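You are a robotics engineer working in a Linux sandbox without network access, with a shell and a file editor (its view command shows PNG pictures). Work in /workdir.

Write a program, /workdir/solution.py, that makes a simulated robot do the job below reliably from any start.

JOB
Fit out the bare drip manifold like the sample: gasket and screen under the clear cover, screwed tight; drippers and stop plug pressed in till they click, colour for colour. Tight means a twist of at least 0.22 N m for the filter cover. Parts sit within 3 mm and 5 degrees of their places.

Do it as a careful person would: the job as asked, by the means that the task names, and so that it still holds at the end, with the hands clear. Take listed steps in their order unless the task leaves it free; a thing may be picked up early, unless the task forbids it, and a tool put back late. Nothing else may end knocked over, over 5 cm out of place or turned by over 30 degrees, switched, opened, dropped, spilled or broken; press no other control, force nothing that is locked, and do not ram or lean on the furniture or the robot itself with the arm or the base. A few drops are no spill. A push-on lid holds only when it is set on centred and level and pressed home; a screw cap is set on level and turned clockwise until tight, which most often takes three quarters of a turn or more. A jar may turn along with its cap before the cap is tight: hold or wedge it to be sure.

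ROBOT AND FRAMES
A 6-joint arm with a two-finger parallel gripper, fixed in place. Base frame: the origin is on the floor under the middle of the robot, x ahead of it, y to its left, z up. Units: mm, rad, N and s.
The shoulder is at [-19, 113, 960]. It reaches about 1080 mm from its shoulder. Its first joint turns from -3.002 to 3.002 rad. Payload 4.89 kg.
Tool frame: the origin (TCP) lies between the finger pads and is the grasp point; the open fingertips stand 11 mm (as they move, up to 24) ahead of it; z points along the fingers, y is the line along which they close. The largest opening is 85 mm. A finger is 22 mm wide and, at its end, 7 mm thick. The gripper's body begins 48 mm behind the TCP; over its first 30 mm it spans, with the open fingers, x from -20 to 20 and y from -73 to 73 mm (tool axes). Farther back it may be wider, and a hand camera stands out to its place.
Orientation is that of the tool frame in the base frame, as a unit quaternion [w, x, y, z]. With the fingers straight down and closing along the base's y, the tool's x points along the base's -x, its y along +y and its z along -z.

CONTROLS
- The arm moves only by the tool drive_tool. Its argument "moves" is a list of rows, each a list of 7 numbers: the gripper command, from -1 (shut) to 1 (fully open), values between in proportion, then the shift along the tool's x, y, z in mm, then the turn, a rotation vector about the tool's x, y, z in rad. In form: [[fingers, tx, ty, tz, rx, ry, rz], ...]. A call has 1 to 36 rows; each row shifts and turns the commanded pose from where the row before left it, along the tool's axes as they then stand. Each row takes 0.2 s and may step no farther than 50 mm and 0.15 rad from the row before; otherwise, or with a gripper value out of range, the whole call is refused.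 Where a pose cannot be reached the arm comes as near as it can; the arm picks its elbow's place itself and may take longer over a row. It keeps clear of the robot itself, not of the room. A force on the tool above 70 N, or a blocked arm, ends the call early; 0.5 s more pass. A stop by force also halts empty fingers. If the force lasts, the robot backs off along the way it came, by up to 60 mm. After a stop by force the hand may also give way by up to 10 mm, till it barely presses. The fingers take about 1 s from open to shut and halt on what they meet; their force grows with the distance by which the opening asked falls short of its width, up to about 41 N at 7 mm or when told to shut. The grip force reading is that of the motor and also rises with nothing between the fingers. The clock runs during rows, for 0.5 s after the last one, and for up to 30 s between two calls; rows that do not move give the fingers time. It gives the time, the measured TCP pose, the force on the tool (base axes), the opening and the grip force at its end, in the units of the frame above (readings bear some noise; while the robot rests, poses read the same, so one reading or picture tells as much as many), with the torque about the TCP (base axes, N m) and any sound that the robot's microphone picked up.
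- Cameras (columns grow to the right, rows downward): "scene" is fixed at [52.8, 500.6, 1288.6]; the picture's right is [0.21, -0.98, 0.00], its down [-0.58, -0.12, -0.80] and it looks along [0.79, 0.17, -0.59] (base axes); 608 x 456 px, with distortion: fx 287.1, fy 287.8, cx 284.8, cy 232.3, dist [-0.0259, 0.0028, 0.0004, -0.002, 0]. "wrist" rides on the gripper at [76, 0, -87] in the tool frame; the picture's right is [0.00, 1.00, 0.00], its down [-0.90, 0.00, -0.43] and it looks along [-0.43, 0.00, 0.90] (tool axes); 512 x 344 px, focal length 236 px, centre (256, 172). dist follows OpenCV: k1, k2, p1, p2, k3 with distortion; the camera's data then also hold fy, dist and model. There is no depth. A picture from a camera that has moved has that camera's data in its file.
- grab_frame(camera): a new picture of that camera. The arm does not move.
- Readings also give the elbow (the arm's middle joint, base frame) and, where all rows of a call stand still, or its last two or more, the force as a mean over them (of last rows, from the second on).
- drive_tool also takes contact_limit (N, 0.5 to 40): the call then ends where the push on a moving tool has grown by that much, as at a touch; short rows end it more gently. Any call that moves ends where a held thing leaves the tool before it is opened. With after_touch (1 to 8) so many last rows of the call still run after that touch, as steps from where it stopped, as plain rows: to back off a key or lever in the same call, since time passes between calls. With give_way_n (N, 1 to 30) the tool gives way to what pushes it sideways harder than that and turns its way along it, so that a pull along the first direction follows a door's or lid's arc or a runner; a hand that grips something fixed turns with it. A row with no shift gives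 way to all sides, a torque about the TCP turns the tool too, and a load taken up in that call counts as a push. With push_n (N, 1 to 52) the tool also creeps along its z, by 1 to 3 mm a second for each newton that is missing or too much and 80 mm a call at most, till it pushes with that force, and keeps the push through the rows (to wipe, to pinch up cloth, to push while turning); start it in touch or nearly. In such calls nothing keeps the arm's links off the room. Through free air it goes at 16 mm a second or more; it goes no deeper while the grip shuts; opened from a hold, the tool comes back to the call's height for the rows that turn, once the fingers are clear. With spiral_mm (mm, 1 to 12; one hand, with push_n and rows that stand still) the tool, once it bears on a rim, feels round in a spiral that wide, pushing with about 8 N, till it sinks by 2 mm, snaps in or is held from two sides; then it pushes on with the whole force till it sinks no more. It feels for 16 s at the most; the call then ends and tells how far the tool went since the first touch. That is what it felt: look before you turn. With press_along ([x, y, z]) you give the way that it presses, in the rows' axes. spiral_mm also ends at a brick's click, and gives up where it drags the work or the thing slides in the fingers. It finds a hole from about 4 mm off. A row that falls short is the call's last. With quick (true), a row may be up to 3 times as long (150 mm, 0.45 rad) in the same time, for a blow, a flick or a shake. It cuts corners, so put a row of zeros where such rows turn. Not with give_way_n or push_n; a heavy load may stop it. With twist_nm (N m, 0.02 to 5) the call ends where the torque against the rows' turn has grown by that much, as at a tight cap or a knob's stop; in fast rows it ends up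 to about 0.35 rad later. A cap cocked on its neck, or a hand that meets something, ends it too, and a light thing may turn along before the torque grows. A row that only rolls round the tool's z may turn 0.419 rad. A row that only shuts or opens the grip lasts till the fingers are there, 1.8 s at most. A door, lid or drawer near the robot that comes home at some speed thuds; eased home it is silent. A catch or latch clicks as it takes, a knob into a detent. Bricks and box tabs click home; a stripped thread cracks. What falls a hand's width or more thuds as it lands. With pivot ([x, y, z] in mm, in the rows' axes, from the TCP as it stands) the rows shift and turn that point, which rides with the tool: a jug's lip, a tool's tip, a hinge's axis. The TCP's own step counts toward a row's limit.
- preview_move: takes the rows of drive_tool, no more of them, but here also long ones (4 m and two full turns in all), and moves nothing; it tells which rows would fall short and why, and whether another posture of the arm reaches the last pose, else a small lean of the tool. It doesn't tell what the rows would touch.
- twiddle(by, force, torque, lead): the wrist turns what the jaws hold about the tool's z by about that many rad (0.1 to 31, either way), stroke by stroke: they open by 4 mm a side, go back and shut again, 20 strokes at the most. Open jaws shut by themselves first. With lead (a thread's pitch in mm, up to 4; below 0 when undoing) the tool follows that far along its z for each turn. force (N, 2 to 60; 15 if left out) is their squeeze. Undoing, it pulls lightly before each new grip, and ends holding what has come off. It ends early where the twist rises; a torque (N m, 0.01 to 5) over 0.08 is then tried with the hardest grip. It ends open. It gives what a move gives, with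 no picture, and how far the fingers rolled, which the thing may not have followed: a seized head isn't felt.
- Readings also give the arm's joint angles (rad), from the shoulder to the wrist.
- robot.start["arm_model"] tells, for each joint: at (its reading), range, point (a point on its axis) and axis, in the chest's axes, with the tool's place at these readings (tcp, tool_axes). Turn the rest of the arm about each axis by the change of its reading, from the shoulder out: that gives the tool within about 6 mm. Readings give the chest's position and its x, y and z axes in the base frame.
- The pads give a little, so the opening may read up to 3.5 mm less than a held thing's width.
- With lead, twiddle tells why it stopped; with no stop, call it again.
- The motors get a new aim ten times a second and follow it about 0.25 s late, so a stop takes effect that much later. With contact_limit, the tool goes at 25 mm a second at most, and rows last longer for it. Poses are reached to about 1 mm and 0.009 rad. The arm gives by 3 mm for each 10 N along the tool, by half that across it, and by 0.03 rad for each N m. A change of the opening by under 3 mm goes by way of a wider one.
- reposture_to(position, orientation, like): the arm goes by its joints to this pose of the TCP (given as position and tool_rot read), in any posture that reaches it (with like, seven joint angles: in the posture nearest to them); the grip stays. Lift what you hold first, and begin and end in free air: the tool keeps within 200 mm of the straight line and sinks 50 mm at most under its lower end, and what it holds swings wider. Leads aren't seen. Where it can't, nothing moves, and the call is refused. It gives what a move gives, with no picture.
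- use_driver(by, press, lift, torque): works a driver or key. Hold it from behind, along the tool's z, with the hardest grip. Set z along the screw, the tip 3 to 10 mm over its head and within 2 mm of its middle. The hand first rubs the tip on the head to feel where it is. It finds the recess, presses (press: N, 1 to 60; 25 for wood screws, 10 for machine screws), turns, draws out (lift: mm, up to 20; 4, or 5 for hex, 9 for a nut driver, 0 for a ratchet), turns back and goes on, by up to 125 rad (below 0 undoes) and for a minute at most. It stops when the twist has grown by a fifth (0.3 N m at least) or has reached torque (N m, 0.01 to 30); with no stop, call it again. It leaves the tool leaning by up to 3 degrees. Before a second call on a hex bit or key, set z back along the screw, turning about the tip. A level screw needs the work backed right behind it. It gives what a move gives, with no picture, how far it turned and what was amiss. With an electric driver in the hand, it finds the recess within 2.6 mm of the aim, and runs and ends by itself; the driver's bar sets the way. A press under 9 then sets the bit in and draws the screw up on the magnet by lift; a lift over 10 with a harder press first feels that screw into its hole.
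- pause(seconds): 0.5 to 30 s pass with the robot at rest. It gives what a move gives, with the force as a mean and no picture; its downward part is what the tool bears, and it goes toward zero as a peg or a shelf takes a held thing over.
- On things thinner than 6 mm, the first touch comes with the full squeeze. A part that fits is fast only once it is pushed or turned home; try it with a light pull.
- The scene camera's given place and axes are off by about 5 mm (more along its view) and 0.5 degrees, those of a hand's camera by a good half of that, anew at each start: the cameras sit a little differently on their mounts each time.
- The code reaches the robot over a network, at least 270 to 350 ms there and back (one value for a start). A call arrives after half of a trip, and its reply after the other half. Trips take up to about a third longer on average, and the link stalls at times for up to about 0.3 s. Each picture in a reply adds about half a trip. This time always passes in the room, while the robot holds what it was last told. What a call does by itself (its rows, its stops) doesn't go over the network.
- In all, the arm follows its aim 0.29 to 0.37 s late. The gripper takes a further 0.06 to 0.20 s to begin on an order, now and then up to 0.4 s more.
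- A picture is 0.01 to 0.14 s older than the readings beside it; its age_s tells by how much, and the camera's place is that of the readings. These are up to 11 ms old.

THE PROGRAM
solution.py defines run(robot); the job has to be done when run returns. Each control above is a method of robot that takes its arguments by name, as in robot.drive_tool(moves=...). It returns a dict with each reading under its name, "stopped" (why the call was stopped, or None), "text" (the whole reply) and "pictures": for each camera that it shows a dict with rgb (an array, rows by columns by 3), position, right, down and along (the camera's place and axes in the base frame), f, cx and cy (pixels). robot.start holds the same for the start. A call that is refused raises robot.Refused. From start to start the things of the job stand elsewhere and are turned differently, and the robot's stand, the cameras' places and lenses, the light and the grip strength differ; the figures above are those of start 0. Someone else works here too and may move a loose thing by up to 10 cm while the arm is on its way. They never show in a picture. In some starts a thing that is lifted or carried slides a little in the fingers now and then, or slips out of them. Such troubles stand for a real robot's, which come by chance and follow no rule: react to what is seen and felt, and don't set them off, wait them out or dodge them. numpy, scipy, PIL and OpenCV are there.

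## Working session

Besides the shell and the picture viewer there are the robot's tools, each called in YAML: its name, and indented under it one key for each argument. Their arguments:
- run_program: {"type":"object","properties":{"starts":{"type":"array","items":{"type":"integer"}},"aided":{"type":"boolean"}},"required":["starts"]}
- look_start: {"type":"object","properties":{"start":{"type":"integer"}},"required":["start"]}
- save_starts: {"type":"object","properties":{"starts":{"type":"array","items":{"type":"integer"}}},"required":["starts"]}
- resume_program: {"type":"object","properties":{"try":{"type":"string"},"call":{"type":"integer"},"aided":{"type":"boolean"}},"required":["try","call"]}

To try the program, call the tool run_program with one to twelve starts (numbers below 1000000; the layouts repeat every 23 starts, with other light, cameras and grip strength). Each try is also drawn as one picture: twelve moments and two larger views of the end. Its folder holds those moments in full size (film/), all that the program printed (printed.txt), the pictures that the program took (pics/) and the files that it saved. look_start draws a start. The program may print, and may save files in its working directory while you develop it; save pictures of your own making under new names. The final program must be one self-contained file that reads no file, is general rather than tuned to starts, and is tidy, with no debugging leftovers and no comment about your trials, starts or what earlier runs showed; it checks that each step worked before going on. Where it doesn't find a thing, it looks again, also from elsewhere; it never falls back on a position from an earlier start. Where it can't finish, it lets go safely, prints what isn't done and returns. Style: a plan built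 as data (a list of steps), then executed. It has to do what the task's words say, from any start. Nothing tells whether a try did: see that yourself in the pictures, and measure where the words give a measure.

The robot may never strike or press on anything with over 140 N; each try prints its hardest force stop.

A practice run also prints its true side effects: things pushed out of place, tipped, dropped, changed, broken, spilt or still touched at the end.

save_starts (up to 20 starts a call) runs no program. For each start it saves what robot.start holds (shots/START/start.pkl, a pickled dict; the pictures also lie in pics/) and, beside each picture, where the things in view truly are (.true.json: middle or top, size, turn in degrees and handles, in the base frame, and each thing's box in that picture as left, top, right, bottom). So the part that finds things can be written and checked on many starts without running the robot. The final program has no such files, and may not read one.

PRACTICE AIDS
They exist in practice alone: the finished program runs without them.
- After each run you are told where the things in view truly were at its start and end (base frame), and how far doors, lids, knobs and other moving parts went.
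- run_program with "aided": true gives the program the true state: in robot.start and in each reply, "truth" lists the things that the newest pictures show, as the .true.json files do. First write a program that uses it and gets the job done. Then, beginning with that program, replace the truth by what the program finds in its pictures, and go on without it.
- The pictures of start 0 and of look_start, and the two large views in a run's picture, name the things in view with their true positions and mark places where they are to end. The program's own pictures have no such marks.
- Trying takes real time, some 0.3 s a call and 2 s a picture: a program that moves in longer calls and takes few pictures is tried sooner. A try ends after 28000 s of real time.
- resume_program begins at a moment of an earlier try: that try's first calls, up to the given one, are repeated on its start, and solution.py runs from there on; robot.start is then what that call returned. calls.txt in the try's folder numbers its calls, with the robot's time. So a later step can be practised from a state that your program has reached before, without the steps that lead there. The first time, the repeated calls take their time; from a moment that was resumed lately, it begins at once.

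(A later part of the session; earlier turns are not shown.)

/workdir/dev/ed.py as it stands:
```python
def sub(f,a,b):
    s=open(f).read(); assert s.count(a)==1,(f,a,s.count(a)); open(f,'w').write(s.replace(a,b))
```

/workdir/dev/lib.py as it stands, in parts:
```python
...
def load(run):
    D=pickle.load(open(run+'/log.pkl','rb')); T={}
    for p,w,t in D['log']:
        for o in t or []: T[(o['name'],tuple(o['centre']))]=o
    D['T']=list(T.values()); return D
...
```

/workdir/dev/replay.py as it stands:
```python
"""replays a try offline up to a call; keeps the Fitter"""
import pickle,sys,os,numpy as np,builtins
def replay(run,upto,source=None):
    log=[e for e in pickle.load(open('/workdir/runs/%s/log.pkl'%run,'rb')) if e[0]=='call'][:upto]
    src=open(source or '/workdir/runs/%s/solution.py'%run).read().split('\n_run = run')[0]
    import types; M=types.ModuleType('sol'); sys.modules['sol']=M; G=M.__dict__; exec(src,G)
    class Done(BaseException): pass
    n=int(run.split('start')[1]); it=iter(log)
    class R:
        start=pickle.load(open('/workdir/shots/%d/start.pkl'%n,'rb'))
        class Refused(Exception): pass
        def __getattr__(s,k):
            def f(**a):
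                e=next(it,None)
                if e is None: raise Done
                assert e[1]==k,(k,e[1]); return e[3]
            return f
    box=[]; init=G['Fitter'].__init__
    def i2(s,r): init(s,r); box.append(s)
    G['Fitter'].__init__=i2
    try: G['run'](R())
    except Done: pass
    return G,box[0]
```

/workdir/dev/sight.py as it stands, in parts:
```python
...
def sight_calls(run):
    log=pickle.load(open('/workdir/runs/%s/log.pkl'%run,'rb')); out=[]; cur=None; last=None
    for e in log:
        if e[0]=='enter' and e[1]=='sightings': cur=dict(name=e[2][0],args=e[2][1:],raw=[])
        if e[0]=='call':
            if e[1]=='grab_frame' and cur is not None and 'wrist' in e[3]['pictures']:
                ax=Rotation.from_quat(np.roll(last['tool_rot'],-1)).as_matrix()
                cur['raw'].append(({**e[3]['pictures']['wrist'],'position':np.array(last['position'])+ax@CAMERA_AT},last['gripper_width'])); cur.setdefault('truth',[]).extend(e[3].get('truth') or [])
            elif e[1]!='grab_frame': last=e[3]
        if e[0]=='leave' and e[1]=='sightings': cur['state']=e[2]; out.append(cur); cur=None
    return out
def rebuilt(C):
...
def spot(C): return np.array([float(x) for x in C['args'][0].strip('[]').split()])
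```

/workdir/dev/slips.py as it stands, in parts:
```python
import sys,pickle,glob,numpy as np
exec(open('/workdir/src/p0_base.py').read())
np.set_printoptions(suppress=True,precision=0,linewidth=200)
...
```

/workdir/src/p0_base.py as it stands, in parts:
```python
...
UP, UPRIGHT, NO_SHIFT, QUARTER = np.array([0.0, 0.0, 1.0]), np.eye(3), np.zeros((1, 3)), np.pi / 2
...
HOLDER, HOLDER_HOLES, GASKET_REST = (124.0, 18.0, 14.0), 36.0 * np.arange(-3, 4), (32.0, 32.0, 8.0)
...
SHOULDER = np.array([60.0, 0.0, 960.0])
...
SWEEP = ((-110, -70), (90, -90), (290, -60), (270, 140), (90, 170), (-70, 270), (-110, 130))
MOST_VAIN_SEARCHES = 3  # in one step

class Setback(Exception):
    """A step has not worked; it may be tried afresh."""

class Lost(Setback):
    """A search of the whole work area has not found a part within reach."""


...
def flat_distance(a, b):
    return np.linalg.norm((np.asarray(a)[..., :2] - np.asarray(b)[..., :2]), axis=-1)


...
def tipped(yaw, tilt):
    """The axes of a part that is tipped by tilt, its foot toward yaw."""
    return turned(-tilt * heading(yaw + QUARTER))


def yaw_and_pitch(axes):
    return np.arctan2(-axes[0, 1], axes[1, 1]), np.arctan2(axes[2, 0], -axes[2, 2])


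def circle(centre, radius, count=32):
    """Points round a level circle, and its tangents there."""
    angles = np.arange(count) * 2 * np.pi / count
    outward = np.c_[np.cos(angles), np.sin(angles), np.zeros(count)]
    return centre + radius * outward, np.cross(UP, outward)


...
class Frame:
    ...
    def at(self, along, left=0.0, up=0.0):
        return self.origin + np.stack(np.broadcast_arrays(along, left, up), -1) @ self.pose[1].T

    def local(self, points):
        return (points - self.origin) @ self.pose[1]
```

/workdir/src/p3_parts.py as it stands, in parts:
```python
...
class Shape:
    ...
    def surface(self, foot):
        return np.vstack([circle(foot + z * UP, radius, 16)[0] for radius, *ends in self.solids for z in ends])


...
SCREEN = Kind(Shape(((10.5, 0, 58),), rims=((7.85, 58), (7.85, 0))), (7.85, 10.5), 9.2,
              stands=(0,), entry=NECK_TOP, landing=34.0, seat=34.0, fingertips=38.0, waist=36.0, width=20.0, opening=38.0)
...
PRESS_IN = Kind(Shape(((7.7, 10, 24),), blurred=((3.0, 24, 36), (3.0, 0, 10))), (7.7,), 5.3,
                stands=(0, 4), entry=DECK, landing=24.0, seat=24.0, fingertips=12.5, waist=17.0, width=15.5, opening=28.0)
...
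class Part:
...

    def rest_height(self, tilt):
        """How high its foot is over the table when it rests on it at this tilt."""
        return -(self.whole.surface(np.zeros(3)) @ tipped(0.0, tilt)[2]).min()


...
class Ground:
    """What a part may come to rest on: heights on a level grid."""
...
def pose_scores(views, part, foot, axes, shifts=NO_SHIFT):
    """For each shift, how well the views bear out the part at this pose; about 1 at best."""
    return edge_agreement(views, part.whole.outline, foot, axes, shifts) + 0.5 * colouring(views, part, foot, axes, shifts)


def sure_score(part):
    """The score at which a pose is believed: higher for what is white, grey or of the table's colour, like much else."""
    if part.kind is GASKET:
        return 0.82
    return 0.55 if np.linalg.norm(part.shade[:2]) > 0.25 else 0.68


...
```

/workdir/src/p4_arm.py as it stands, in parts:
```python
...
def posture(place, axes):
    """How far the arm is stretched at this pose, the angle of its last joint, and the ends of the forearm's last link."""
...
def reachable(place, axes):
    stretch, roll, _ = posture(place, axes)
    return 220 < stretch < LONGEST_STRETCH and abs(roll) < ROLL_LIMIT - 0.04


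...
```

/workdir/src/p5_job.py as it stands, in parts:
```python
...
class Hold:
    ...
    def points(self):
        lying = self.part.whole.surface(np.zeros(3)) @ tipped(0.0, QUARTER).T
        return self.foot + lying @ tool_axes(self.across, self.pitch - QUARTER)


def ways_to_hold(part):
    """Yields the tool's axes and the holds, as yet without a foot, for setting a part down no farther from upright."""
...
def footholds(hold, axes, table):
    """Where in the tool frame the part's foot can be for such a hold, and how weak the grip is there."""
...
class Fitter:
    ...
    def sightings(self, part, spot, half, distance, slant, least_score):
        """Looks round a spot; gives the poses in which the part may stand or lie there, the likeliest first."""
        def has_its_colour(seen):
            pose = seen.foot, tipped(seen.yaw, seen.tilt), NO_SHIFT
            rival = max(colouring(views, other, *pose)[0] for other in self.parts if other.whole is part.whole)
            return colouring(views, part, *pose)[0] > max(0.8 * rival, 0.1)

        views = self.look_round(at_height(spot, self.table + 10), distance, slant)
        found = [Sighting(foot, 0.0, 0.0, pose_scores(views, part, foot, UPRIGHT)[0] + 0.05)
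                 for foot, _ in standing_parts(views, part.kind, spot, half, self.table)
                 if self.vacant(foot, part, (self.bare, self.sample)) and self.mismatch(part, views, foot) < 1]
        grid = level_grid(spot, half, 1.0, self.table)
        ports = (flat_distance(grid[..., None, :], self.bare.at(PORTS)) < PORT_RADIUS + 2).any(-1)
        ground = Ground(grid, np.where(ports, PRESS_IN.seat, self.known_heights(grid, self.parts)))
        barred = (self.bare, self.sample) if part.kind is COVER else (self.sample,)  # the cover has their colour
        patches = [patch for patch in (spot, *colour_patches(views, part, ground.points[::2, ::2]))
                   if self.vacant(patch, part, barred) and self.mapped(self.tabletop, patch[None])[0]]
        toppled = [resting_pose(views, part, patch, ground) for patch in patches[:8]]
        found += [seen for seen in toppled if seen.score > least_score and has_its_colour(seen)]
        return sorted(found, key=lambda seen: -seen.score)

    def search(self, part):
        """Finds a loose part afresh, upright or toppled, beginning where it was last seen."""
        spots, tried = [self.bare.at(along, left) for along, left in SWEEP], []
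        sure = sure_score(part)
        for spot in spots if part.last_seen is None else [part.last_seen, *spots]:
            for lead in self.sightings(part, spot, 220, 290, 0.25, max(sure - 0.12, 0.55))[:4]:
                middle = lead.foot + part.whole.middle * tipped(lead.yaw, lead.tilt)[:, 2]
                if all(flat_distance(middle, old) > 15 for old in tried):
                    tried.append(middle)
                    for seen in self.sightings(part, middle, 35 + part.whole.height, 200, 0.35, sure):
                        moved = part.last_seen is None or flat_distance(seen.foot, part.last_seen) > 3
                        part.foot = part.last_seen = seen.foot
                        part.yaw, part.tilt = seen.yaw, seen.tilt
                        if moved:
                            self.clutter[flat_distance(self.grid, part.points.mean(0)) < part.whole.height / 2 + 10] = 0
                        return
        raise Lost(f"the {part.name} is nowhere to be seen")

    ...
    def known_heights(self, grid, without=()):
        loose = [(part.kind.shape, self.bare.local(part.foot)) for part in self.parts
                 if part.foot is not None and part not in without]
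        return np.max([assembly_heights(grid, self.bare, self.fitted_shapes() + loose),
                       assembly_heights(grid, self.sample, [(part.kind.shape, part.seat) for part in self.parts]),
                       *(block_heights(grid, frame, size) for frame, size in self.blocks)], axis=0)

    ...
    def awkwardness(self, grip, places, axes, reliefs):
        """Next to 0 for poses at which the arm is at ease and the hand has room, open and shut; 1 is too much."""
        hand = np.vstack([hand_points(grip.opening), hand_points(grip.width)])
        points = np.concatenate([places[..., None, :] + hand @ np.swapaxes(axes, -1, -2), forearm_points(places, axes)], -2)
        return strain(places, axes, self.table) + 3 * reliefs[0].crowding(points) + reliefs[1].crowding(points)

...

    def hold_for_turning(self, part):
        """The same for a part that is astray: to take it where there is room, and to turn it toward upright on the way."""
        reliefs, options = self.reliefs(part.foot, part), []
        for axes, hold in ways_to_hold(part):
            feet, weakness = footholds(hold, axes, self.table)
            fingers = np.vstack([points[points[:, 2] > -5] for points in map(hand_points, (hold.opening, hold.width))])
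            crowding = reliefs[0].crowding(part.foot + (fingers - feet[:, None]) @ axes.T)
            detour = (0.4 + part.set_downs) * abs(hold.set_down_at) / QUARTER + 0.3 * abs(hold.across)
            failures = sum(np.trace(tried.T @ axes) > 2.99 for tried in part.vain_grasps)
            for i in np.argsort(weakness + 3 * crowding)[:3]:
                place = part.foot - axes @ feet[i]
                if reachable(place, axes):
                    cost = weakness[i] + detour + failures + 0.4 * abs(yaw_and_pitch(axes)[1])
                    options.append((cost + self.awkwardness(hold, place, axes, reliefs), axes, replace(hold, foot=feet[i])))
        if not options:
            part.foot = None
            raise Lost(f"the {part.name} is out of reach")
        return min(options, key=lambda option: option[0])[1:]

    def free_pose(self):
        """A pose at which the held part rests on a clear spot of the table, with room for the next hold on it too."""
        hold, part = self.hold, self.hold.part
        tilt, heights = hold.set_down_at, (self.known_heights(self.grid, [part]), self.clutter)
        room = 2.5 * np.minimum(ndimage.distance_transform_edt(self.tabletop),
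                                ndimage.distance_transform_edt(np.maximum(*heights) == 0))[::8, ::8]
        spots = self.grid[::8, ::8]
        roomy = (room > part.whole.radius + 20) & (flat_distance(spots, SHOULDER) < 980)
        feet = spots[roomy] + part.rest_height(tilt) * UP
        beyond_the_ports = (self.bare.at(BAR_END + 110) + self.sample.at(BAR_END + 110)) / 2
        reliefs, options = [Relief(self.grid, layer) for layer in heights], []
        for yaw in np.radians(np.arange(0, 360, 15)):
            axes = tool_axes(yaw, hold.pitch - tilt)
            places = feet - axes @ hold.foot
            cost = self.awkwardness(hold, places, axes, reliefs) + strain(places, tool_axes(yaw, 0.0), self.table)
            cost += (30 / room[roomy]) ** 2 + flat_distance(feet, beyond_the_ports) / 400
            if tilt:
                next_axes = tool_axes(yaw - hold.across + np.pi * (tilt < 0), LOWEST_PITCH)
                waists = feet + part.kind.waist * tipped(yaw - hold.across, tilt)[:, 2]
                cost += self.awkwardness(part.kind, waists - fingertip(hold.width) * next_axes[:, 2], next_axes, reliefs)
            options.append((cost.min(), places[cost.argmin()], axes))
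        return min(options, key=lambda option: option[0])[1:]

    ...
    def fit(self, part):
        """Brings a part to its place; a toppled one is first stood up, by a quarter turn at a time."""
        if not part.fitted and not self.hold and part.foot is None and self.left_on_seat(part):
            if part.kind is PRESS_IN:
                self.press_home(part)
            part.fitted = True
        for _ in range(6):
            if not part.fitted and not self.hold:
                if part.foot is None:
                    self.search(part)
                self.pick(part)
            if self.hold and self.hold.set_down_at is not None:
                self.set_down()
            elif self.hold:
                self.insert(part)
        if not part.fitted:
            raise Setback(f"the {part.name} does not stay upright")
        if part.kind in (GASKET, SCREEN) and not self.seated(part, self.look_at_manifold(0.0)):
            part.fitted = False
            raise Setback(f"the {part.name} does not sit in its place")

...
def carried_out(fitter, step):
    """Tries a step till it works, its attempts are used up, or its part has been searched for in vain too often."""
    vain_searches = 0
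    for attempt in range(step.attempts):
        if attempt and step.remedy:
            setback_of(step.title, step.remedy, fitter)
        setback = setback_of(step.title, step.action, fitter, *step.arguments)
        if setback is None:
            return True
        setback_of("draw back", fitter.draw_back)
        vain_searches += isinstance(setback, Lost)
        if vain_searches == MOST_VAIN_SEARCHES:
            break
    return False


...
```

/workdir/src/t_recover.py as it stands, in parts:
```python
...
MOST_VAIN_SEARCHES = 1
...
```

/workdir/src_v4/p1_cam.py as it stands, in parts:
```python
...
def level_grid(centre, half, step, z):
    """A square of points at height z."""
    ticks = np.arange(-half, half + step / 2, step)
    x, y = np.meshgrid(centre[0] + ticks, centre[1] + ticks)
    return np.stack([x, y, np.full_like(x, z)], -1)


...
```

```bash
cd /workdir; cat > dev/e1.py <<'E'
exec(open('/workdir/dev/replay.py').read())
G,f=replay('037_start48',243)
f.robot=f.arm.robot=None
pickle.dump(dict(vars(f),views=[]),open('/workdir/dev/f48.pkl','wb'))
print(f.hold)
E
time python dev/e1.py 2>&1 | tail -12 | cut -c1-400
```

```text
done: pick out the loose parts
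done: map the stands that they are on
done: map what else stands in the way
done: search for the parts that did not show
done: fit the gasket
DROP screen way (array([ 29., -33.,  29.]), 139)
done: drop screen
    PLAN screen [ 29. -33.  29.] t139 rad p0 ->90 [-3.15294317e+01 -1.07881232e-14 -1.31178200e+01]
    PLAN screen [ 257. -128.   10.] t90 rad p-10 ->90 [-3.54530791e+01 -2.11141401e-15  2.31799058e+01]
    PLAN screen [ 251. -123.   10.] t90 rad p-10 ->-90 [ 3.54530791e+01 -2.21287058e-15  1.06772370e+01]
    PLAN screen [ 249. -131.   10.] t90 rad p-10 ->-90 [ 3.54530791e+01 -2.92999836e-15  1.06772370e+01]
Hold(part=Part(name='screen', kind=Kind(shape=Shape(drums=((10.5, 0, 58),), rims=((7.85, 58), (7.85, 0)), blurred=(), clear=(), coloured=1, tilts=(0.0,)), face_edges=(7.85, 10.5), face_middle=9.2, stands=(0,), entry=49.0, landing=34.0, seat=34.0, fingertips=38.0, waist=36.0, width=20.0, opening=38.0), along=0.0, shade=array([-0.4063271, -0.0771161,  0.27     ], dtype=float32), whole=Shape(drums=((
real	4m58.534s
user	4m53.962s
sys	0m4.897s
```

```bash
cd /workdir; cat > dev/e2.py <<'E'
import sys,types,glob,pickle,numpy as np
np.set_printoptions(suppress=True,precision=2,linewidth=200)
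M=types.ModuleType('sol'); sys.modules['sol']=M; G=M.__dict__
exec(''.join(open(p).read() for p in sorted(glob.glob('/workdir/src/p?_*.py'))),G); globals().update({k:v for k,v in G.items() if not k.startswith('__')})
f=Fitter.__new__(Fitter); f.__dict__.update(pickle.load(open('/workdir/dev/f48.pkl','rb')))
print('bare',f.bare,'sample',f.sample)
hold=f.hold; part=hold.part
import time; t=time.time()
place,axes=f.free_pose(); print(place,np.degrees(yaw_and_pitch(axes)),posture(place,axes)[:2],time.time()-t)
yaw=yaw_and_pitch(axes)[0]; foot=place+axes@hold.foot; print('foot',foot)
part.foot,part.yaw,part.tilt=foot,yaw+np.pi*(hold.set_down_at<0),QUARTER
for ax,h in ways_to_hold(part):
    feet,w=footholds(h,ax,f.table)
    if h.set_down_at==0: print(np.degrees(yaw_and_pitch(ax)),h.set_down_at,len(feet),len(feet) and posture(part.foot-ax@feet[w.argmin()],ax)[:2])
ax,h=f.hold_for_turning(part); print('next',np.degrees(yaw_and_pitch(ax)),np.degrees(h.set_down_at))
img=np.dstack([f.tabletop*90+np.maximum(f.known_heights(f.grid),0)*2,f.tabletop*90+f.clutter*2,f.tabletop*90.]).clip(0,255).astype('uint8')
c=lambda p:tuple(int(v) for v in ((p-f.grid[0,0])/2.5)[:2])
cv2.circle(img,c(foot),4,(0,0,255),-1); cv2.circle(img,c(SHOULDER),int(900/2.5),(255,255,255),1)
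cv2.imwrite('/workdir/v/map.png',cv2.resize(img[::-1],None,fx=2,fy=2))
E
python dev/e2.py
```

```text
bare Frame(origin=array([ 80.02, 758.11, 740.28]), yaw=np.float64(0.8069232833113974)) sample Frame(origin=array([ -1.43, 835.6 , 740.28]), yaw=np.float64(0.7850354665390616))
[349.86 847.19 766.28] [-30. -10.] (np.float64(795.8183448620703), np.float64(1.6630284601934475)) 2.1347787380218506
foot [322.31 863.1  750.78]
[150. -30.] 0.0 125 (np.float64(769.679402343574), np.float64(-1.6995865385026263))
next [150. -30.] 0.0
```

View /workdir/v/map.png

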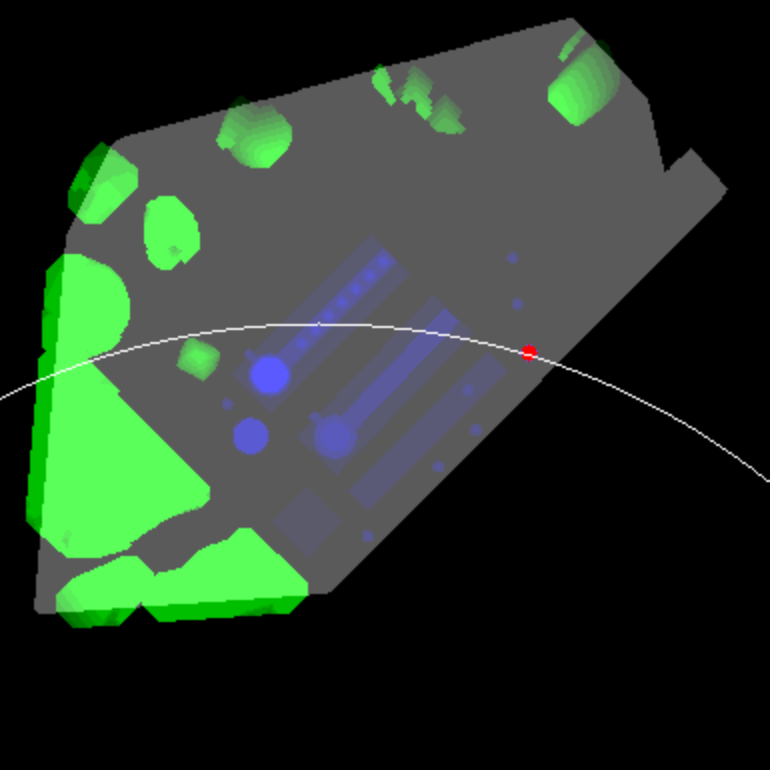

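```bash
cd /workdir; cat > /tmp/ed1.py <<'E'
exec(open('dev/ed.py').read())
sub('src/p3_parts.py','''    def rest_height(self, tilt):''','''    def poses(self):
        """Its foot, yaw and tilt; for a toppled screen, whose ends are alike, also those with the other end as foot."""
        reverse = self.foot + self.whole.height * self.axes[:, 2], self.yaw + np.pi, np.pi - self.tilt
        return [(self.foot, self.yaw, self.tilt), *([reverse] if self.kind is SCREEN and self.tilt else [])]

    def rest_height(self, tilt):''')
s=open('src/p5_job.py').read()
a=s.index('    def hold_for_turning'); b=s.index('    def free_pose')
s=s[:a]+'''    def turning_holds(self, part, reliefs):
        """Yields the cost, the tool's axes and the hold for the ways to take up a part that is astray."""
        for axes, hold in ways_to_hold(part):
            feet, weakness = footholds(hold, axes, self.table)
            fingers = np.vstack([points[points[:, 2] > -5] for points in map(hand_points, (hold.opening, hold.width))])
            crowding = reliefs[0].crowding(part.foot + (fingers - feet[:, None]) @ axes.T)
            detour = (0.4 + part.set_downs) * abs(hold.set_down_at) / QUARTER + 0.3 * abs(hold.across)
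            failures = sum(np.trace(tried.T @ axes) > 2.99 for tried in part.vain_grasps)
            for i in np.argsort(weakness + 3 * crowding)[:3]:
                place = part.foot - axes @ feet[i]
                if reachable(place, axes):
                    cost = weakness[i] + detour + failures + 0.4 * abs(yaw_and_pitch(axes)[1])
                    yield cost + self.awkwardness(hold, place, axes, reliefs), axes, replace(hold, foot=feet[i])

    def hold_for_turning(self, part):
        """The tool's axes and the hold for taking a part where there is room, turning it toward upright on the way."""
        reliefs, options = self.reliefs(part.foot, part), []
        for pose in part.poses():
            part.foot, part.yaw, part.tilt = pose
            options += [(*option, pose) for option in self.turning_holds(part, reliefs)]
        if not options:
            part.foot = None
            raise DeadEnd(f"the {part.name} is out of reach")
        _, axes, hold, (part.foot, part.yaw, part.tilt) = min(options, key=lambda option: option[0])
        return axes, hold

'''+s[b:]
s=s.replace('raise Lost(','raise DeadEnd(').replace('raise Setback(f"the {part.name} does not stay upright")','raise DeadEnd(f"the {part.name} does not stay upright")')
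s=s.replace('''    """Tries a step till it works, its attempts are used up, or its part has been searched for in vain too often."""
    vain_searches = 0''','''    """Tries a step till it works, its attempts are used up, or it has come to a dead end too often."""
    dead_ends = 0''').replace('''        vain_searches += isinstance(setback, Lost)
        if vain_searches == MOST_VAIN_SEARCHES:''','''        dead_ends += isinstance(setback, DeadEnd)
        if dead_ends == MOST_DEAD_ENDS:''')
s=s.replace('''            cost += (30 / room[roomy]) ** 2 + flat_distance(feet, beyond_the_ports) / 400
''','''            cost += (30 / room[roomy]) ** 2 + flat_distance(feet, beyond_the_ports) / 400
            cost += max(part.set_downs - 1, 0) * (flat_distance(feet, part.last_seen) < 70)  # not in the same spot again
''')
open('src/p5_job.py','w').write(s)
sub('src/p0_base.py','''MOST_VAIN_SEARCHES = 3  # in one step''','''MOST_DEAD_ENDS = 3  # in one step''')
sub('src/p0_base.py','''class Lost(Setback):
    """A search of the whole work area has not found a part within reach."""''','''class DeadEnd(Setback):
    """A setback that is likely to recur: a part is not to be found, reached or stood up."""''')
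sub('src/t_recover.py','MOST_VAIN_SEARCHES','MOST_DEAD_ENDS')
E
python /tmp/ed1.py; grep -n "Lost\|VAIN" src/p?_*.py; cat >> dev/e2.py <<'E'
part.foot,part.yaw,part.tilt=np.array([372.3,833.1,750.7]),np.radians(329),QUARTER
ax,h=f.hold_for_turning(part); print('other end',np.degrees(yaw_and_pitch(ax)),np.degrees(h.set_down_at),part.foot,part.yaw,part.tilt,h.foot)
part.foot,part.yaw,part.tilt=np.array([108.2,766.1,791.6]),np.radians(149),np.radians(139); part.set_downs=0
ax,h=f.hold_for_turning(part); print('leaning',np.degrees(yaw_and_pitch(ax)),np.degrees(h.set_down_at),part.foot,part.yaw,part.tilt,h.foot)
E
python dev/e2.py; cat dev/d11.py; grep -nE "DROP|sightings|nowhere" runs/037_start38/trace.txt | cut -c1-200 | tail -30
```

```text
bare Frame(origin=array([ 80.02, 758.11, 740.28]), yaw=np.float64(0.8069232833113974)) sample Frame(origin=array([ -1.43, 835.6 , 740.28]), yaw=np.float64(0.7850354665390616))
[329.86 867.19 766.28] [-30. -10.] (np.float64(809.9155196726438), np.float64(1.6927530263197763)) 2.355181932449341
foot [302.31 883.1  750.78]
[150. -30.] 0.0 125 (np.float64(778.4761044057452), np.float64(-1.6628259859424774))
next [150. -30.] 0.0
other end [149. -10.] -90.0 [372.3 833.1 750.7] 5.742133239061344 1.5707963267948966 [35.45 -0.   10.68]
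leaning [149.   0.] 90.0 [108.2 766.1 791.6] 2.600540585471551 2.426007660272118 [-31.62  -0.   -13.04]
exec(open('/workdir/dev/sight.py').read())
C=sight_calls(sys.argv[1]); fp=fit_pose; cp=colour_patches
for i in map(int,sys.argv[2:]):
    f,part,V=rebuilt(C[i]); c=spot(C[i]); TT=C[i].get('truth',[]); print(i,part.name,c,{(t['name'],tuple(t['centre']),t['tilt'],t['yaw'],tuple(t['size'])) for t in TT if flat_distance(t['centre'],c)<50 or t['name']=='dripper holder'})
    if not f.blocks:
        for t in {t['name']:t for t in TT}.values():
            if t['name']=='dripper holder': f.blocks.append((Frame(at_height(t['centre'],f.table),np.radians(t['yaw'])),HOLDER))
            if t['name']=='gasket rest': f.blocks.append((Frame(at_height(t['centre'],f.table),f.bare.yaw),GASKET_REST))
    def fit_pose(views,part,ground,middle,yaw,tilt):
        s=fp(views,part,ground,middle,yaw,tilt); m=s.foot+part.whole.height/2*tipped(s.yaw,s.tilt)[:,2]
        if s.score>0.4: print('  from',middle,'t%.0f y%.0f'%(np.degrees(tilt),np.degrees(yaw)),'->',m,'t%.0f y%.0f s%.2f raw %.2f'%(np.degrees(s.tilt),np.degrees(s.yaw),s.score,pose_scores(views,part,s.foot,tipped(s.yaw,s.tilt))[0]))
        return s
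    def colour_patches(*a):
        r=cp(*a); print(' patches',*r[:8]); return r
    S=f.sightings(part,c,float(C[i]['args'][1]),200,0,0.4); print([round(s.score,2) for s in S])
10:DROP gasket rise (array([-103.,  -49.,   14.]), 0)
17:    sightings gasket [174. 648. 854.] (220, 290) [172.3 650.3 751.9] y0 t0 s1.38 | [172.3 650.3 751.9] y0 t0 s1.38 | [172.3 650.2 750.7] y0 t0 s1.18 | [172.3 650.2 750.7] y0 t0 s1.18
18:    sightings gasket [172. 650. 754.] (39, 200) [172.6 650.1 751.9] y0 t0 s1.38 | [172.6 650.1 750. ] y0 t0 s1.23 | [174.5 650.  747.9] y0 t0 s1.09
83:DROP dripper of port 5 way (array([ 10., -66.,  22.]), 91)
85:    sightings dripper of port 5 [278. 722. 853.] (220, 290) [280.2 725.3 761.5] y31 t90 s0.88 | [265.9 716.4 743.9] y0 t0 s0.64
86:    sightings dripper of port 5 [266. 717. 761.] (71, 200) [280.3 725.1 761.5] y31 t90 s0.91 | [280.3 725.1 761.5] y31 t90 s0.91 | [265.9 717.1 743.9] y0 t0 s0.54
90:    sightings dripper of port 5 [ 57. 760. 747.] (220, 290) [ 56.9 760.  747.5] y16 t90 s0.92
91:    sightings dripper of port 5 [ 41. 755. 748.] (71, 200) [ 56.9 759.6 747.5] y15 t90 s0.94 | [ 56.9 759.6 747.5] y15 t90 s0.94
96:    sightings dripper of port 5 [ 97. 741. 740.] (220, 290) [ 96.3 741.2 739.9] y0 t0 s1.01 | [ 96.5 741.4 739.1] y0 t0 s0.98 | [ 96.5 741.4 739.1] y0 t0 s0.98
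97:    sightings dripper of port 5 [ 96. 741. 757.] (71, 200) [ 96.6 741.2 739.9] y0 t0 s1.03 | [ 96.6 741.3 739.9] y0 t0 s0.98 | [ 96.6 741.3 739.9] y0 t0 s0.98
121:DROP dripper of port 2 way (array([152., -51.,   8.]), 91)
129:    sightings dripper of port 2 [375. 836. 851.] (220, 290) [340.5 818.4 750.3] y199 t90 s0.67
130:    sightings dripper of port 2 [357. 824. 750.] (71, 200) 
131:    sightings dripper of port 2 [182. 630. 740.] (220, 290) [335.  815.5 754.6] y198 t90 s0.73
132:    sightings dripper of port 2 [340. 754. 740.] (220, 290) [350.9 816.7 767.7] y220 t138 s0.58
133:    sightings dripper of port 2 [463. 914. 740.] (220, 290) [366.9 825.6 766.8] y3 t129 s0.66
134:    sightings dripper of port 2 [ 310. 1045.  740.] (220, 290) [345.2 834.1 766.4] y145 t132 s0.66
135:    sightings dripper of port 2 [159. 941. 740.] (220, 290) [340.4 818.4 747.6] y200 t90 s0.73
136:    sightings dripper of port 2 [-25. 903. 740.] (220, 290) [156.2 693.  742. ] y138 t45 s0.58
137:    sightings dripper of port 2 [165. 685. 754.] (71, 200) 
138:    sightings dripper of port 2 [ 43. 774. 740.] (220, 290) 
139:setback: fit the dripper of port 2: the dripper of port 2 is nowhere to be seen
```

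```bash
cd /workdir; sed -i 's/^hold=f.hold; part=hold.part/for p in f.parts:\n    p.kind={"gasket":GASKET,"screen":SCREEN,"cover":COVER}.get(p.name,PRESS_IN)\nhold=f.hold; part=hold.part/' dev/e2.py; python dev/e2.py | tail -2; grep -c sightings runs/037_start38/trace.txt; grep sightings runs/037_start38/trace.txt | cat -n | sed -n 8,11p | cut -c1-150; python dev/d11.py 037_start38 9 2>&1 | cut -c1-250 | tail -20
```

```text
other end [149. -30.] 0.0 [322.58 862.97 750.7 ] 8.883725892651137 1.5707963267948966 [-31.18  -0.    38.43]
leaning [149.   0.] 90.0 [108.2 766.1 791.6] 2.600540585471551 2.426007660272118 [-31.62  -0.   -13.04]
18
     8	    sightings dripper of port 5 [ 96. 741. 757.] (71, 200) [ 96.6 741.2 739.9] y0 t0 s1.03 | [ 96.6 741.3 739.9] y0 t0 s0.98 | [ 96.6 741.3 739
     9	    sightings dripper of port 2 [375. 836. 851.] (220, 290) [340.5 818.4 750.3] y199 t90 s0.67
    10	    sightings dripper of port 2 [357. 824. 750.] (71, 200) 
    11	    sightings dripper of port 2 [182. 630. 740.] (220, 290) [335.  815.5 754.6] y198 t90 s0.73
  from [356.1 826.6 747.5] t90 y210 -> [357.3 826.9 747.5] t90 y208 s0.53 raw 0.53
  from [352.1 830.6 753.9] t90 y315 -> [350.9 831.1 753.3] t90 y317 s0.51 raw 0.51
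  from [351.1 829.6 753.2] t90 y330 -> [349.8 829.4 753.3] t90 y335 s0.44 raw 0.44
  from [350.1 831.6 758.3] t90 y300 -> [349.6 832.  758.2] t90 y299 s0.45 raw 0.45
  from [359.1 820.6 761.6] t90 y135 -> [360.5 820.3 761.6] t90 y138 s0.43 raw 0.43
  from [352.1 827.6 753.9] t45 y339 -> [351.2 827.9 754.9] t48 y342 s0.40 raw 0.44
  from [351.1 829.6 755.1] t68 y327 -> [350.3 829.3 757.2] t69 y324 s0.53 raw 0.57
  from [355.1 824.6 749.6] t112 y196 -> [355.6 824.5 749.3] t109 y199 s0.49 raw 0.53
  from [360.1 823.6 760.1] t135 y212 -> [360.9 824.  757.5] t135 y209 s0.48 raw 0.52
  from [355.1 824.6 758.3] t158 y280 -> [355.5 824.9 757.4] t158 y277 s0.46 raw 0.50
  from [356.1 826.6 747.5] t90 y210 -> [357.3 826.9 747.5] t90 y208 s0.53 raw 0.53
  from [352.1 830.6 753.9] t90 y315 -> [350.9 831.1 753.3] t90 y317 s0.51 raw 0.51
  from [352.1 832.6 758.3] t90 y300 -> [351.6 833.6 756.1] t90 y298 s0.45 raw 0.45
  from [351.1 829.6 753.2] t90 y330 -> [349.8 829.4 753.3] t90 y335 s0.44 raw 0.44
  from [354.1 832.6 755.6] t90 y285 -> [354.7 833.7 754.4] t90 y284 s0.44 raw 0.44
  from [351.1 829.6 755.1] t68 y327 -> [350.3 829.3 757.2] t69 y324 s0.53 raw 0.57
  from [355.1 824.6 749.6] t112 y196 -> [355.6 824.5 749.3] t109 y199 s0.49 raw 0.53
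  from [360.1 823.6 760.1] t135 y212 -> [360.9 824.  757.5] t135 y209 s0.48 raw 0.52
  from [355.1 824.6 758.3] t158 y280 -> [355.5 824.9 757.4] t158 y277 s0.46 raw 0.50
[np.float64(0.53), np.float64(0.53)]
```

```bash
cd /workdir; cat > dev/e3.py <<'E'
exec(open('/workdir/dev/sight.py').read())
C=sight_calls(sys.argv[1]); ims=[]
for i in map(int,sys.argv[2:]):
    f,part,V=rebuilt(C[i]); c=spot(C[i]); print(part.shade,sure_score(part),{(t['name'],tuple(t['centre']),t['tilt'],t['yaw']) for t in C[i]['truth'] if flat_distance(t['centre'],c)<40})
    row=[]
    for (p,w),v in zip(C[i]['raw'],V):
        d=(c-p['position']); u=int(p['cx']+p['f']*d@np.array(p['right'])/(d@np.array(p['along']))); vv=int(p['cy']+p['f']*d@np.array(p['down'])/(d@np.array(p['along'])))
        im=np.pad(np.array(p['rgb']),((60,60),(60,60),(0,0)))[vv:vv+120,u:u+120]; row.append(cv2.resize(im,None,fx=3,fy=3,interpolation=cv2.INTER_CUBIC))
    ims.append(np.hstack(row))
cv2.imwrite('/workdir/v/e3.png',np.vstack(ims)[...,::-1])
E
python dev/e3.py 037_start38 9
```

```text
[0.7 0.  0.3] 0.55 {('dripper', (357.0, 825.0, 748.0), 91, 107.0)}
```

View /workdir/v/e3.png

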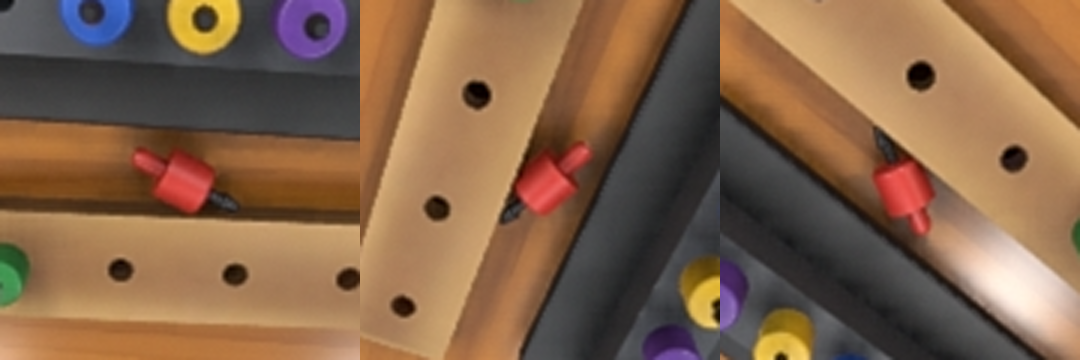

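```bash
cd /workdir; cat > dev/e4.py <<'E'
exec(open('/workdir/dev/sight.py').read())
C=sight_calls(sys.argv[1]); i=int(sys.argv[2])
f,part,V=rebuilt(C[i]); c=spot(C[i])
for b,s in f.blocks:
    print(b,s)
    for t in {tuple(t['centre']):t for t in C[i]['truth'] if t['name']=='dripper holder'}.values(): print(' truth',t['centre'],t['yaw'],b.local(np.array(t['centre'])))
b=[b for b,s in f.blocks if s==HOLDER][0]
for y in (190,195,197,200,205):
    ax=tipped(np.radians(y),QUARTER); sh=level_grid((0,0),3,0.5,0.).reshape(-1,3); m=np.array([357,825,747.7]); foot=m-17*ax[:,2]
    s=pose_scores(V,part,foot,ax,sh); k=s.argmax(); print(y,m+sh[k],s[k],'local v',np.abs(b.local(foot+sh[k]+part.whole.surface(np.zeros(3))@ax.T)[:,1]).min())
E
python dev/e4.py 037_start38 9
```

```text
Frame(origin=array([173.8, 648. , 739.9]), yaw=np.float64(0.7649057790812386)) (32.0, 32.0, 8.0)
 truth [337.0, 766.0, 747.0] 45.0 [199.5 -27.9   7.1]
Frame(origin=array([337.4, 766. , 739.9]), yaw=np.float64(0.7853981633974483)) (124.0, 18.0, 14.0)
 truth [337.0, 766.0, 747.0] 45.0 [-0.3  0.3  7.1]
190 [357.  823.  747.7] 0.5766482641343009 local v 13.615137013733623
195 [356.5 824.5 747.7] 0.6698212890953221 local v 16.30272090128133
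197 [356.5 824.5 747.7] 0.6973868618179764 local v 16.834122230218433
200 [356.5 824.5 747.7] 0.7070638272440068 local v 17.660584936743753
205 [356.5 824.5 747.7] 0.631826799147444 local v 18.240512884815594
```

```bash
cd /workdir; ls -lt dev | head -12; cat dev/t35.py; echo ------; cat dev/t34.py; ls -la dev/sight.pkl; cat dev/drops.py | head -30
```

```text
total 372432
-rw-r--r-- 1 agent agent       695 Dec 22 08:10 e4.py
-rw-r--r-- 1 agent agent       760 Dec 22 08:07 e3.py
-rw-r--r-- 1 agent agent      2015 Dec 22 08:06 e2.py
-rw-r--r-- 1 agent agent   4898833 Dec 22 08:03 f48.pkl
-rw-r--r-- 1 agent agent       183 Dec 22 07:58 e1.py
-rw-r--r-- 1 agent agent       997 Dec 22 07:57 replay.py
-rw-r--r-- 1 agent agent      1543 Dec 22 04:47 picks.py
-rw-r--r-- 1 agent agent       882 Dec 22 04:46 grips.py
-rw-r--r-- 1 agent agent      1279 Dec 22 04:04 d11.py
-rw-r--r-- 1 agent agent      1799 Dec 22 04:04 sight.py
-rw-r--r-- 1 agent agent      1313 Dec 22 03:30 d9.py
exec(open('/workdir/dev/lib.py').read())
np.set_printoptions(suppress=True,precision=2,linewidth=200)
D=pickle.load(open('/workdir/dev/aim.pkl','rb')); R={}
class A_: pass
for d in D:
    k={'gasket':GASKET,'screen':SCREEN,'cover':COVER}.get(d['name'],PRESS_IN); part=Part(d['name'],k,0,d['shade'],None)
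    v=View(dict(d['pic'],position=d['P']+d['A']@CAMERA_AT),d['mount']); across=Frame(np.zeros(3),yaw_and_pitch(d['A'])[0])
    f=Fitter.__new__(Fitter); f.arm=A_(); f.arm.place,f.arm.axes=d['P'],d['A']; out=[]
    for s in (0,6,11):
        f.hold=Hold(part,d['pitch'],d['foot']+s*d['A'][2]); b=d['P']+d['A']@d['foot']
        f.measure_hold(v); one=across.local(f.held_foot()-b); f.measure_hold(v); out.append(np.r_[one,across.local(f.held_foot()-b)])
    t=across.local(d['true']); out=np.array(out)
    if abs(out[0][2])>0.5 or abs(out[0][5])>.5 or abs(t[2])>2: print(d['run'],d['n'],d['name'],round(np.degrees(d['pitch'])),t,out[0])
    if abs(t[2])<1.2: R.setdefault(d['name'].split()[0],[]).append(out)
for k,v in R.items():
    v=np.array(v); print(k,len(v),[('lat',np.round(np.percentile(np.hypot(v[:,i,3]-.45,v[:,i,4]),[50,90,100]),1),'z',np.round(np.percentile(abs(v[:,i,5]),[50,90,100]),1)) for i in range(3)])
------
import pickle,numpy as np
np.set_printoptions(suppress=True,precision=2,linewidth=200)
R=[r for r in pickle.load(open('/workdir/dev/aimres.pkl','rb')) if r[4][2]>-1.2 and r[4][2]<1.5]
S=(0,3,5,8,14)
for k,pen in ((0.0,0.0),(0.05,0.1),(0.08,0.1),(0.1,0.1),(0.1,0.15),(0.15,0.15),(0.15,0.2),(0.2,.2)):
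    print('k',k,'pen',pen)
    for names in (('gasket',),('screen',),('cover',),('dripper','stop')):
        out=[]
        for i,s in enumerate(S):
            E=[]
            for r in R:
                if r[2] not in names: continue
                x=r[5][i]; ref=r[5][0][:2]
                sa=x[3]-k*np.hypot(x[0],x[1]); sb=x[7]-k*np.hypot(x[4],x[5])-pen
                c=x[:3] if sa>=sb else x[4:7]
                if max(x[3],x[7])<0.4: c=np.zeros(3)
                E.append((np.hypot(*(c[:2]-ref)),abs(c[2]+s)))
            E=np.array(E); out.append('s%d: lat>1.2 %d max %.1f z>3 %d max %.0f'%(s,(E[:,0]>1.2).sum(),E[:,0].max(),(E[:,1]>3.01).sum(),E[:,1].max()))
        print('  ',names[0][:4],len(E),' | '.join(out))
-rw-r--r-- 1 agent agent 52458 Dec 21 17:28 dev/sight.pkl
"""loads the recorded drops as Fitters"""
import sys,glob,pickle,time,os
SRC=os.environ.get('SRC','src')
exec(''.join(open(f).read() for f in sorted(glob.glob('/workdir/%s/p?_*.py'%SRC))))
np.set_printoptions(suppress=True,precision=1,linewidth=200)
class Rb: start={'gripper_width':28,'position':[0,0,0],'tool_rot':[0,0,1,0]}
def fitter(D):
    S=D['state']; f=Fitter(Rb); f.mount,f.table=S['mount'],S['table']; f.tabletop,f.clutter=S['tabletop'].copy(),S['clutter'].copy()
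    f.bare,f.sample=Frame(*S['bare']),Frame(*S['sample']); f.blocks=[(Frame(*b),s) for b,s in S['blocks']]
    f.grid=level_grid(S['grid_centre'],480,2.5,f.table)
    K={'gasket':(GASKET,GASKET.shape),'screen':(SCREEN,WHOLE_SCREEN),'cover':(COVER,WHOLE_COVER),'stop':(PRESS_IN,WHOLE_PLUG),'dripper':(PRESS_IN,WHOLE_DRIPPER)}
    for p in S['parts']:
        k,w=K[p['name'].split()[0]]
        f.parts.append(Part(p['name'],k,p['along'],p['shade'],w,foot=p['foot'],fitted=p['fitted'],last_seen=p['last_seen']))
    return f,[p for p in f.parts if p.name==D['name']][0]
def all_drops(pat='033_*'):
    for run in sorted(glob.glob('/workdir/runs/'+pat)):
        if not os.path.exists(run+'/drops.pkl'): continue
        for i,D in enumerate(pickle.load(open(run+'/drops.pkl','rb'))):
            yield run.split('_start')[-1]+'.%d'%i,D
def views(D,k): return [View(*r) for r in D[k]]
```

```bash
cd /workdir; cat > dev/mknear.py <<'E'
exec(open('/workdir/dev/sight.py').read())
out=[]
for run in sorted(glob.glob('/workdir/runs/03[67]_*')):
    if not os.path.exists(run+'/log.pkl'): continue
    run=os.path.basename(run); C=[(i,c) for i,c in enumerate(sight_calls(run)) if c['args'][2]=='200' and len(c['raw'])==3]
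    for i,c in C[:14]: c['id']='%s.%d'%(run.replace('_start','/'),i); out.append(c)
pickle.dump(out,open('/workdir/dev/near.pkl','wb')); print(len(out))
E
time python dev/mknear.py
cat > dev/tnear.py <<'E'
exec(open('/workdir/dev/sight.py').read())
N={'gasket': 'gasket', 'screen': 'filter screen', 'cover': 'filter cover', 'stop': 'stop plug', 'dripper': 'dripper'}
res={}
for C in pickle.load(open('/workdir/dev/near.pkl','rb')):
    f,part,V=rebuilt(C); c=spot(C)
    if not f.blocks: continue
    T=[t for t in C['truth'] if t['name']==N[part.name.split()[0]]]
    if T and min(T,key=lambda t:flat_distance(t['centre'],c))['tilt']<3 and flat_distance(c,f.bare.at(100))>130 and len(res)%3: continue
    S=f.sightings(part,c,float(C['args'][1]),200,0,0.4); t=T and min(T,key=lambda t:flat_distance(t['centre'],c))
    r=dict(name=part.name,truth=t and (t['centre'],t['tilt'],round(flat_distance(t['centre'],c))),sure=sure_score(part),s=0)
    if S:
        s=S[0]; m=s.foot+part.whole.height/2*tipped(s.yaw,s.tilt)[:,2]
        t=T and min(T,key=lambda t:np.linalg.norm(t['centre']-m))
        r.update(s=s.score,d=np.linalg.norm(t['centre']-m) if t else 99,tilt=np.degrees(s.tilt),tt=t and t['tilt'])
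    res[C['id']]=r
pickle.dump(res,open(sys.argv[1],'wb'))
E
rm -rf src_e; cp -r src src_e; python - <<'E'
exec(open('/workdir/dev/ed.py').read())
sub('/workdir/src_e/p5_job.py','''ground = Ground(grid, np.where(ports, PRESS_IN.seat, self.known_heights(grid, self.parts)))''','''ground = Ground(grid, np.where(ports, PRESS_IN.seat, ndimage.grey_erosion(self.known_heights(grid, self.parts), 3)))''')
E
sed -i 's/ and len(res)%3: continue/ and hash(int(c[0]))%3: continue/' dev/tnear.py
export OMP_NUM_THREADS=1 OPENBLAS_NUM_THREADS=1; (timeout 2400 python dev/tnear.py /tmp/n0.pkl > /tmp/n0.txt 2>&1 &) ; (SRC=src_e timeout 2400 python dev/tnear.py /tmp/n1.pkl > /tmp/n1.txt 2>&1 &); sleep 400; ls -la /tmp/n?.*
```

```text
133
-rw-r--r-- 1 agent agent 0 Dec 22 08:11 /tmp/n0.txt
-rw-r--r-- 1 agent agent 0 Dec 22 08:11 /tmp/n1.txt
real	0m9.651s
user	0m1.641s
sys	0m7.383s
```

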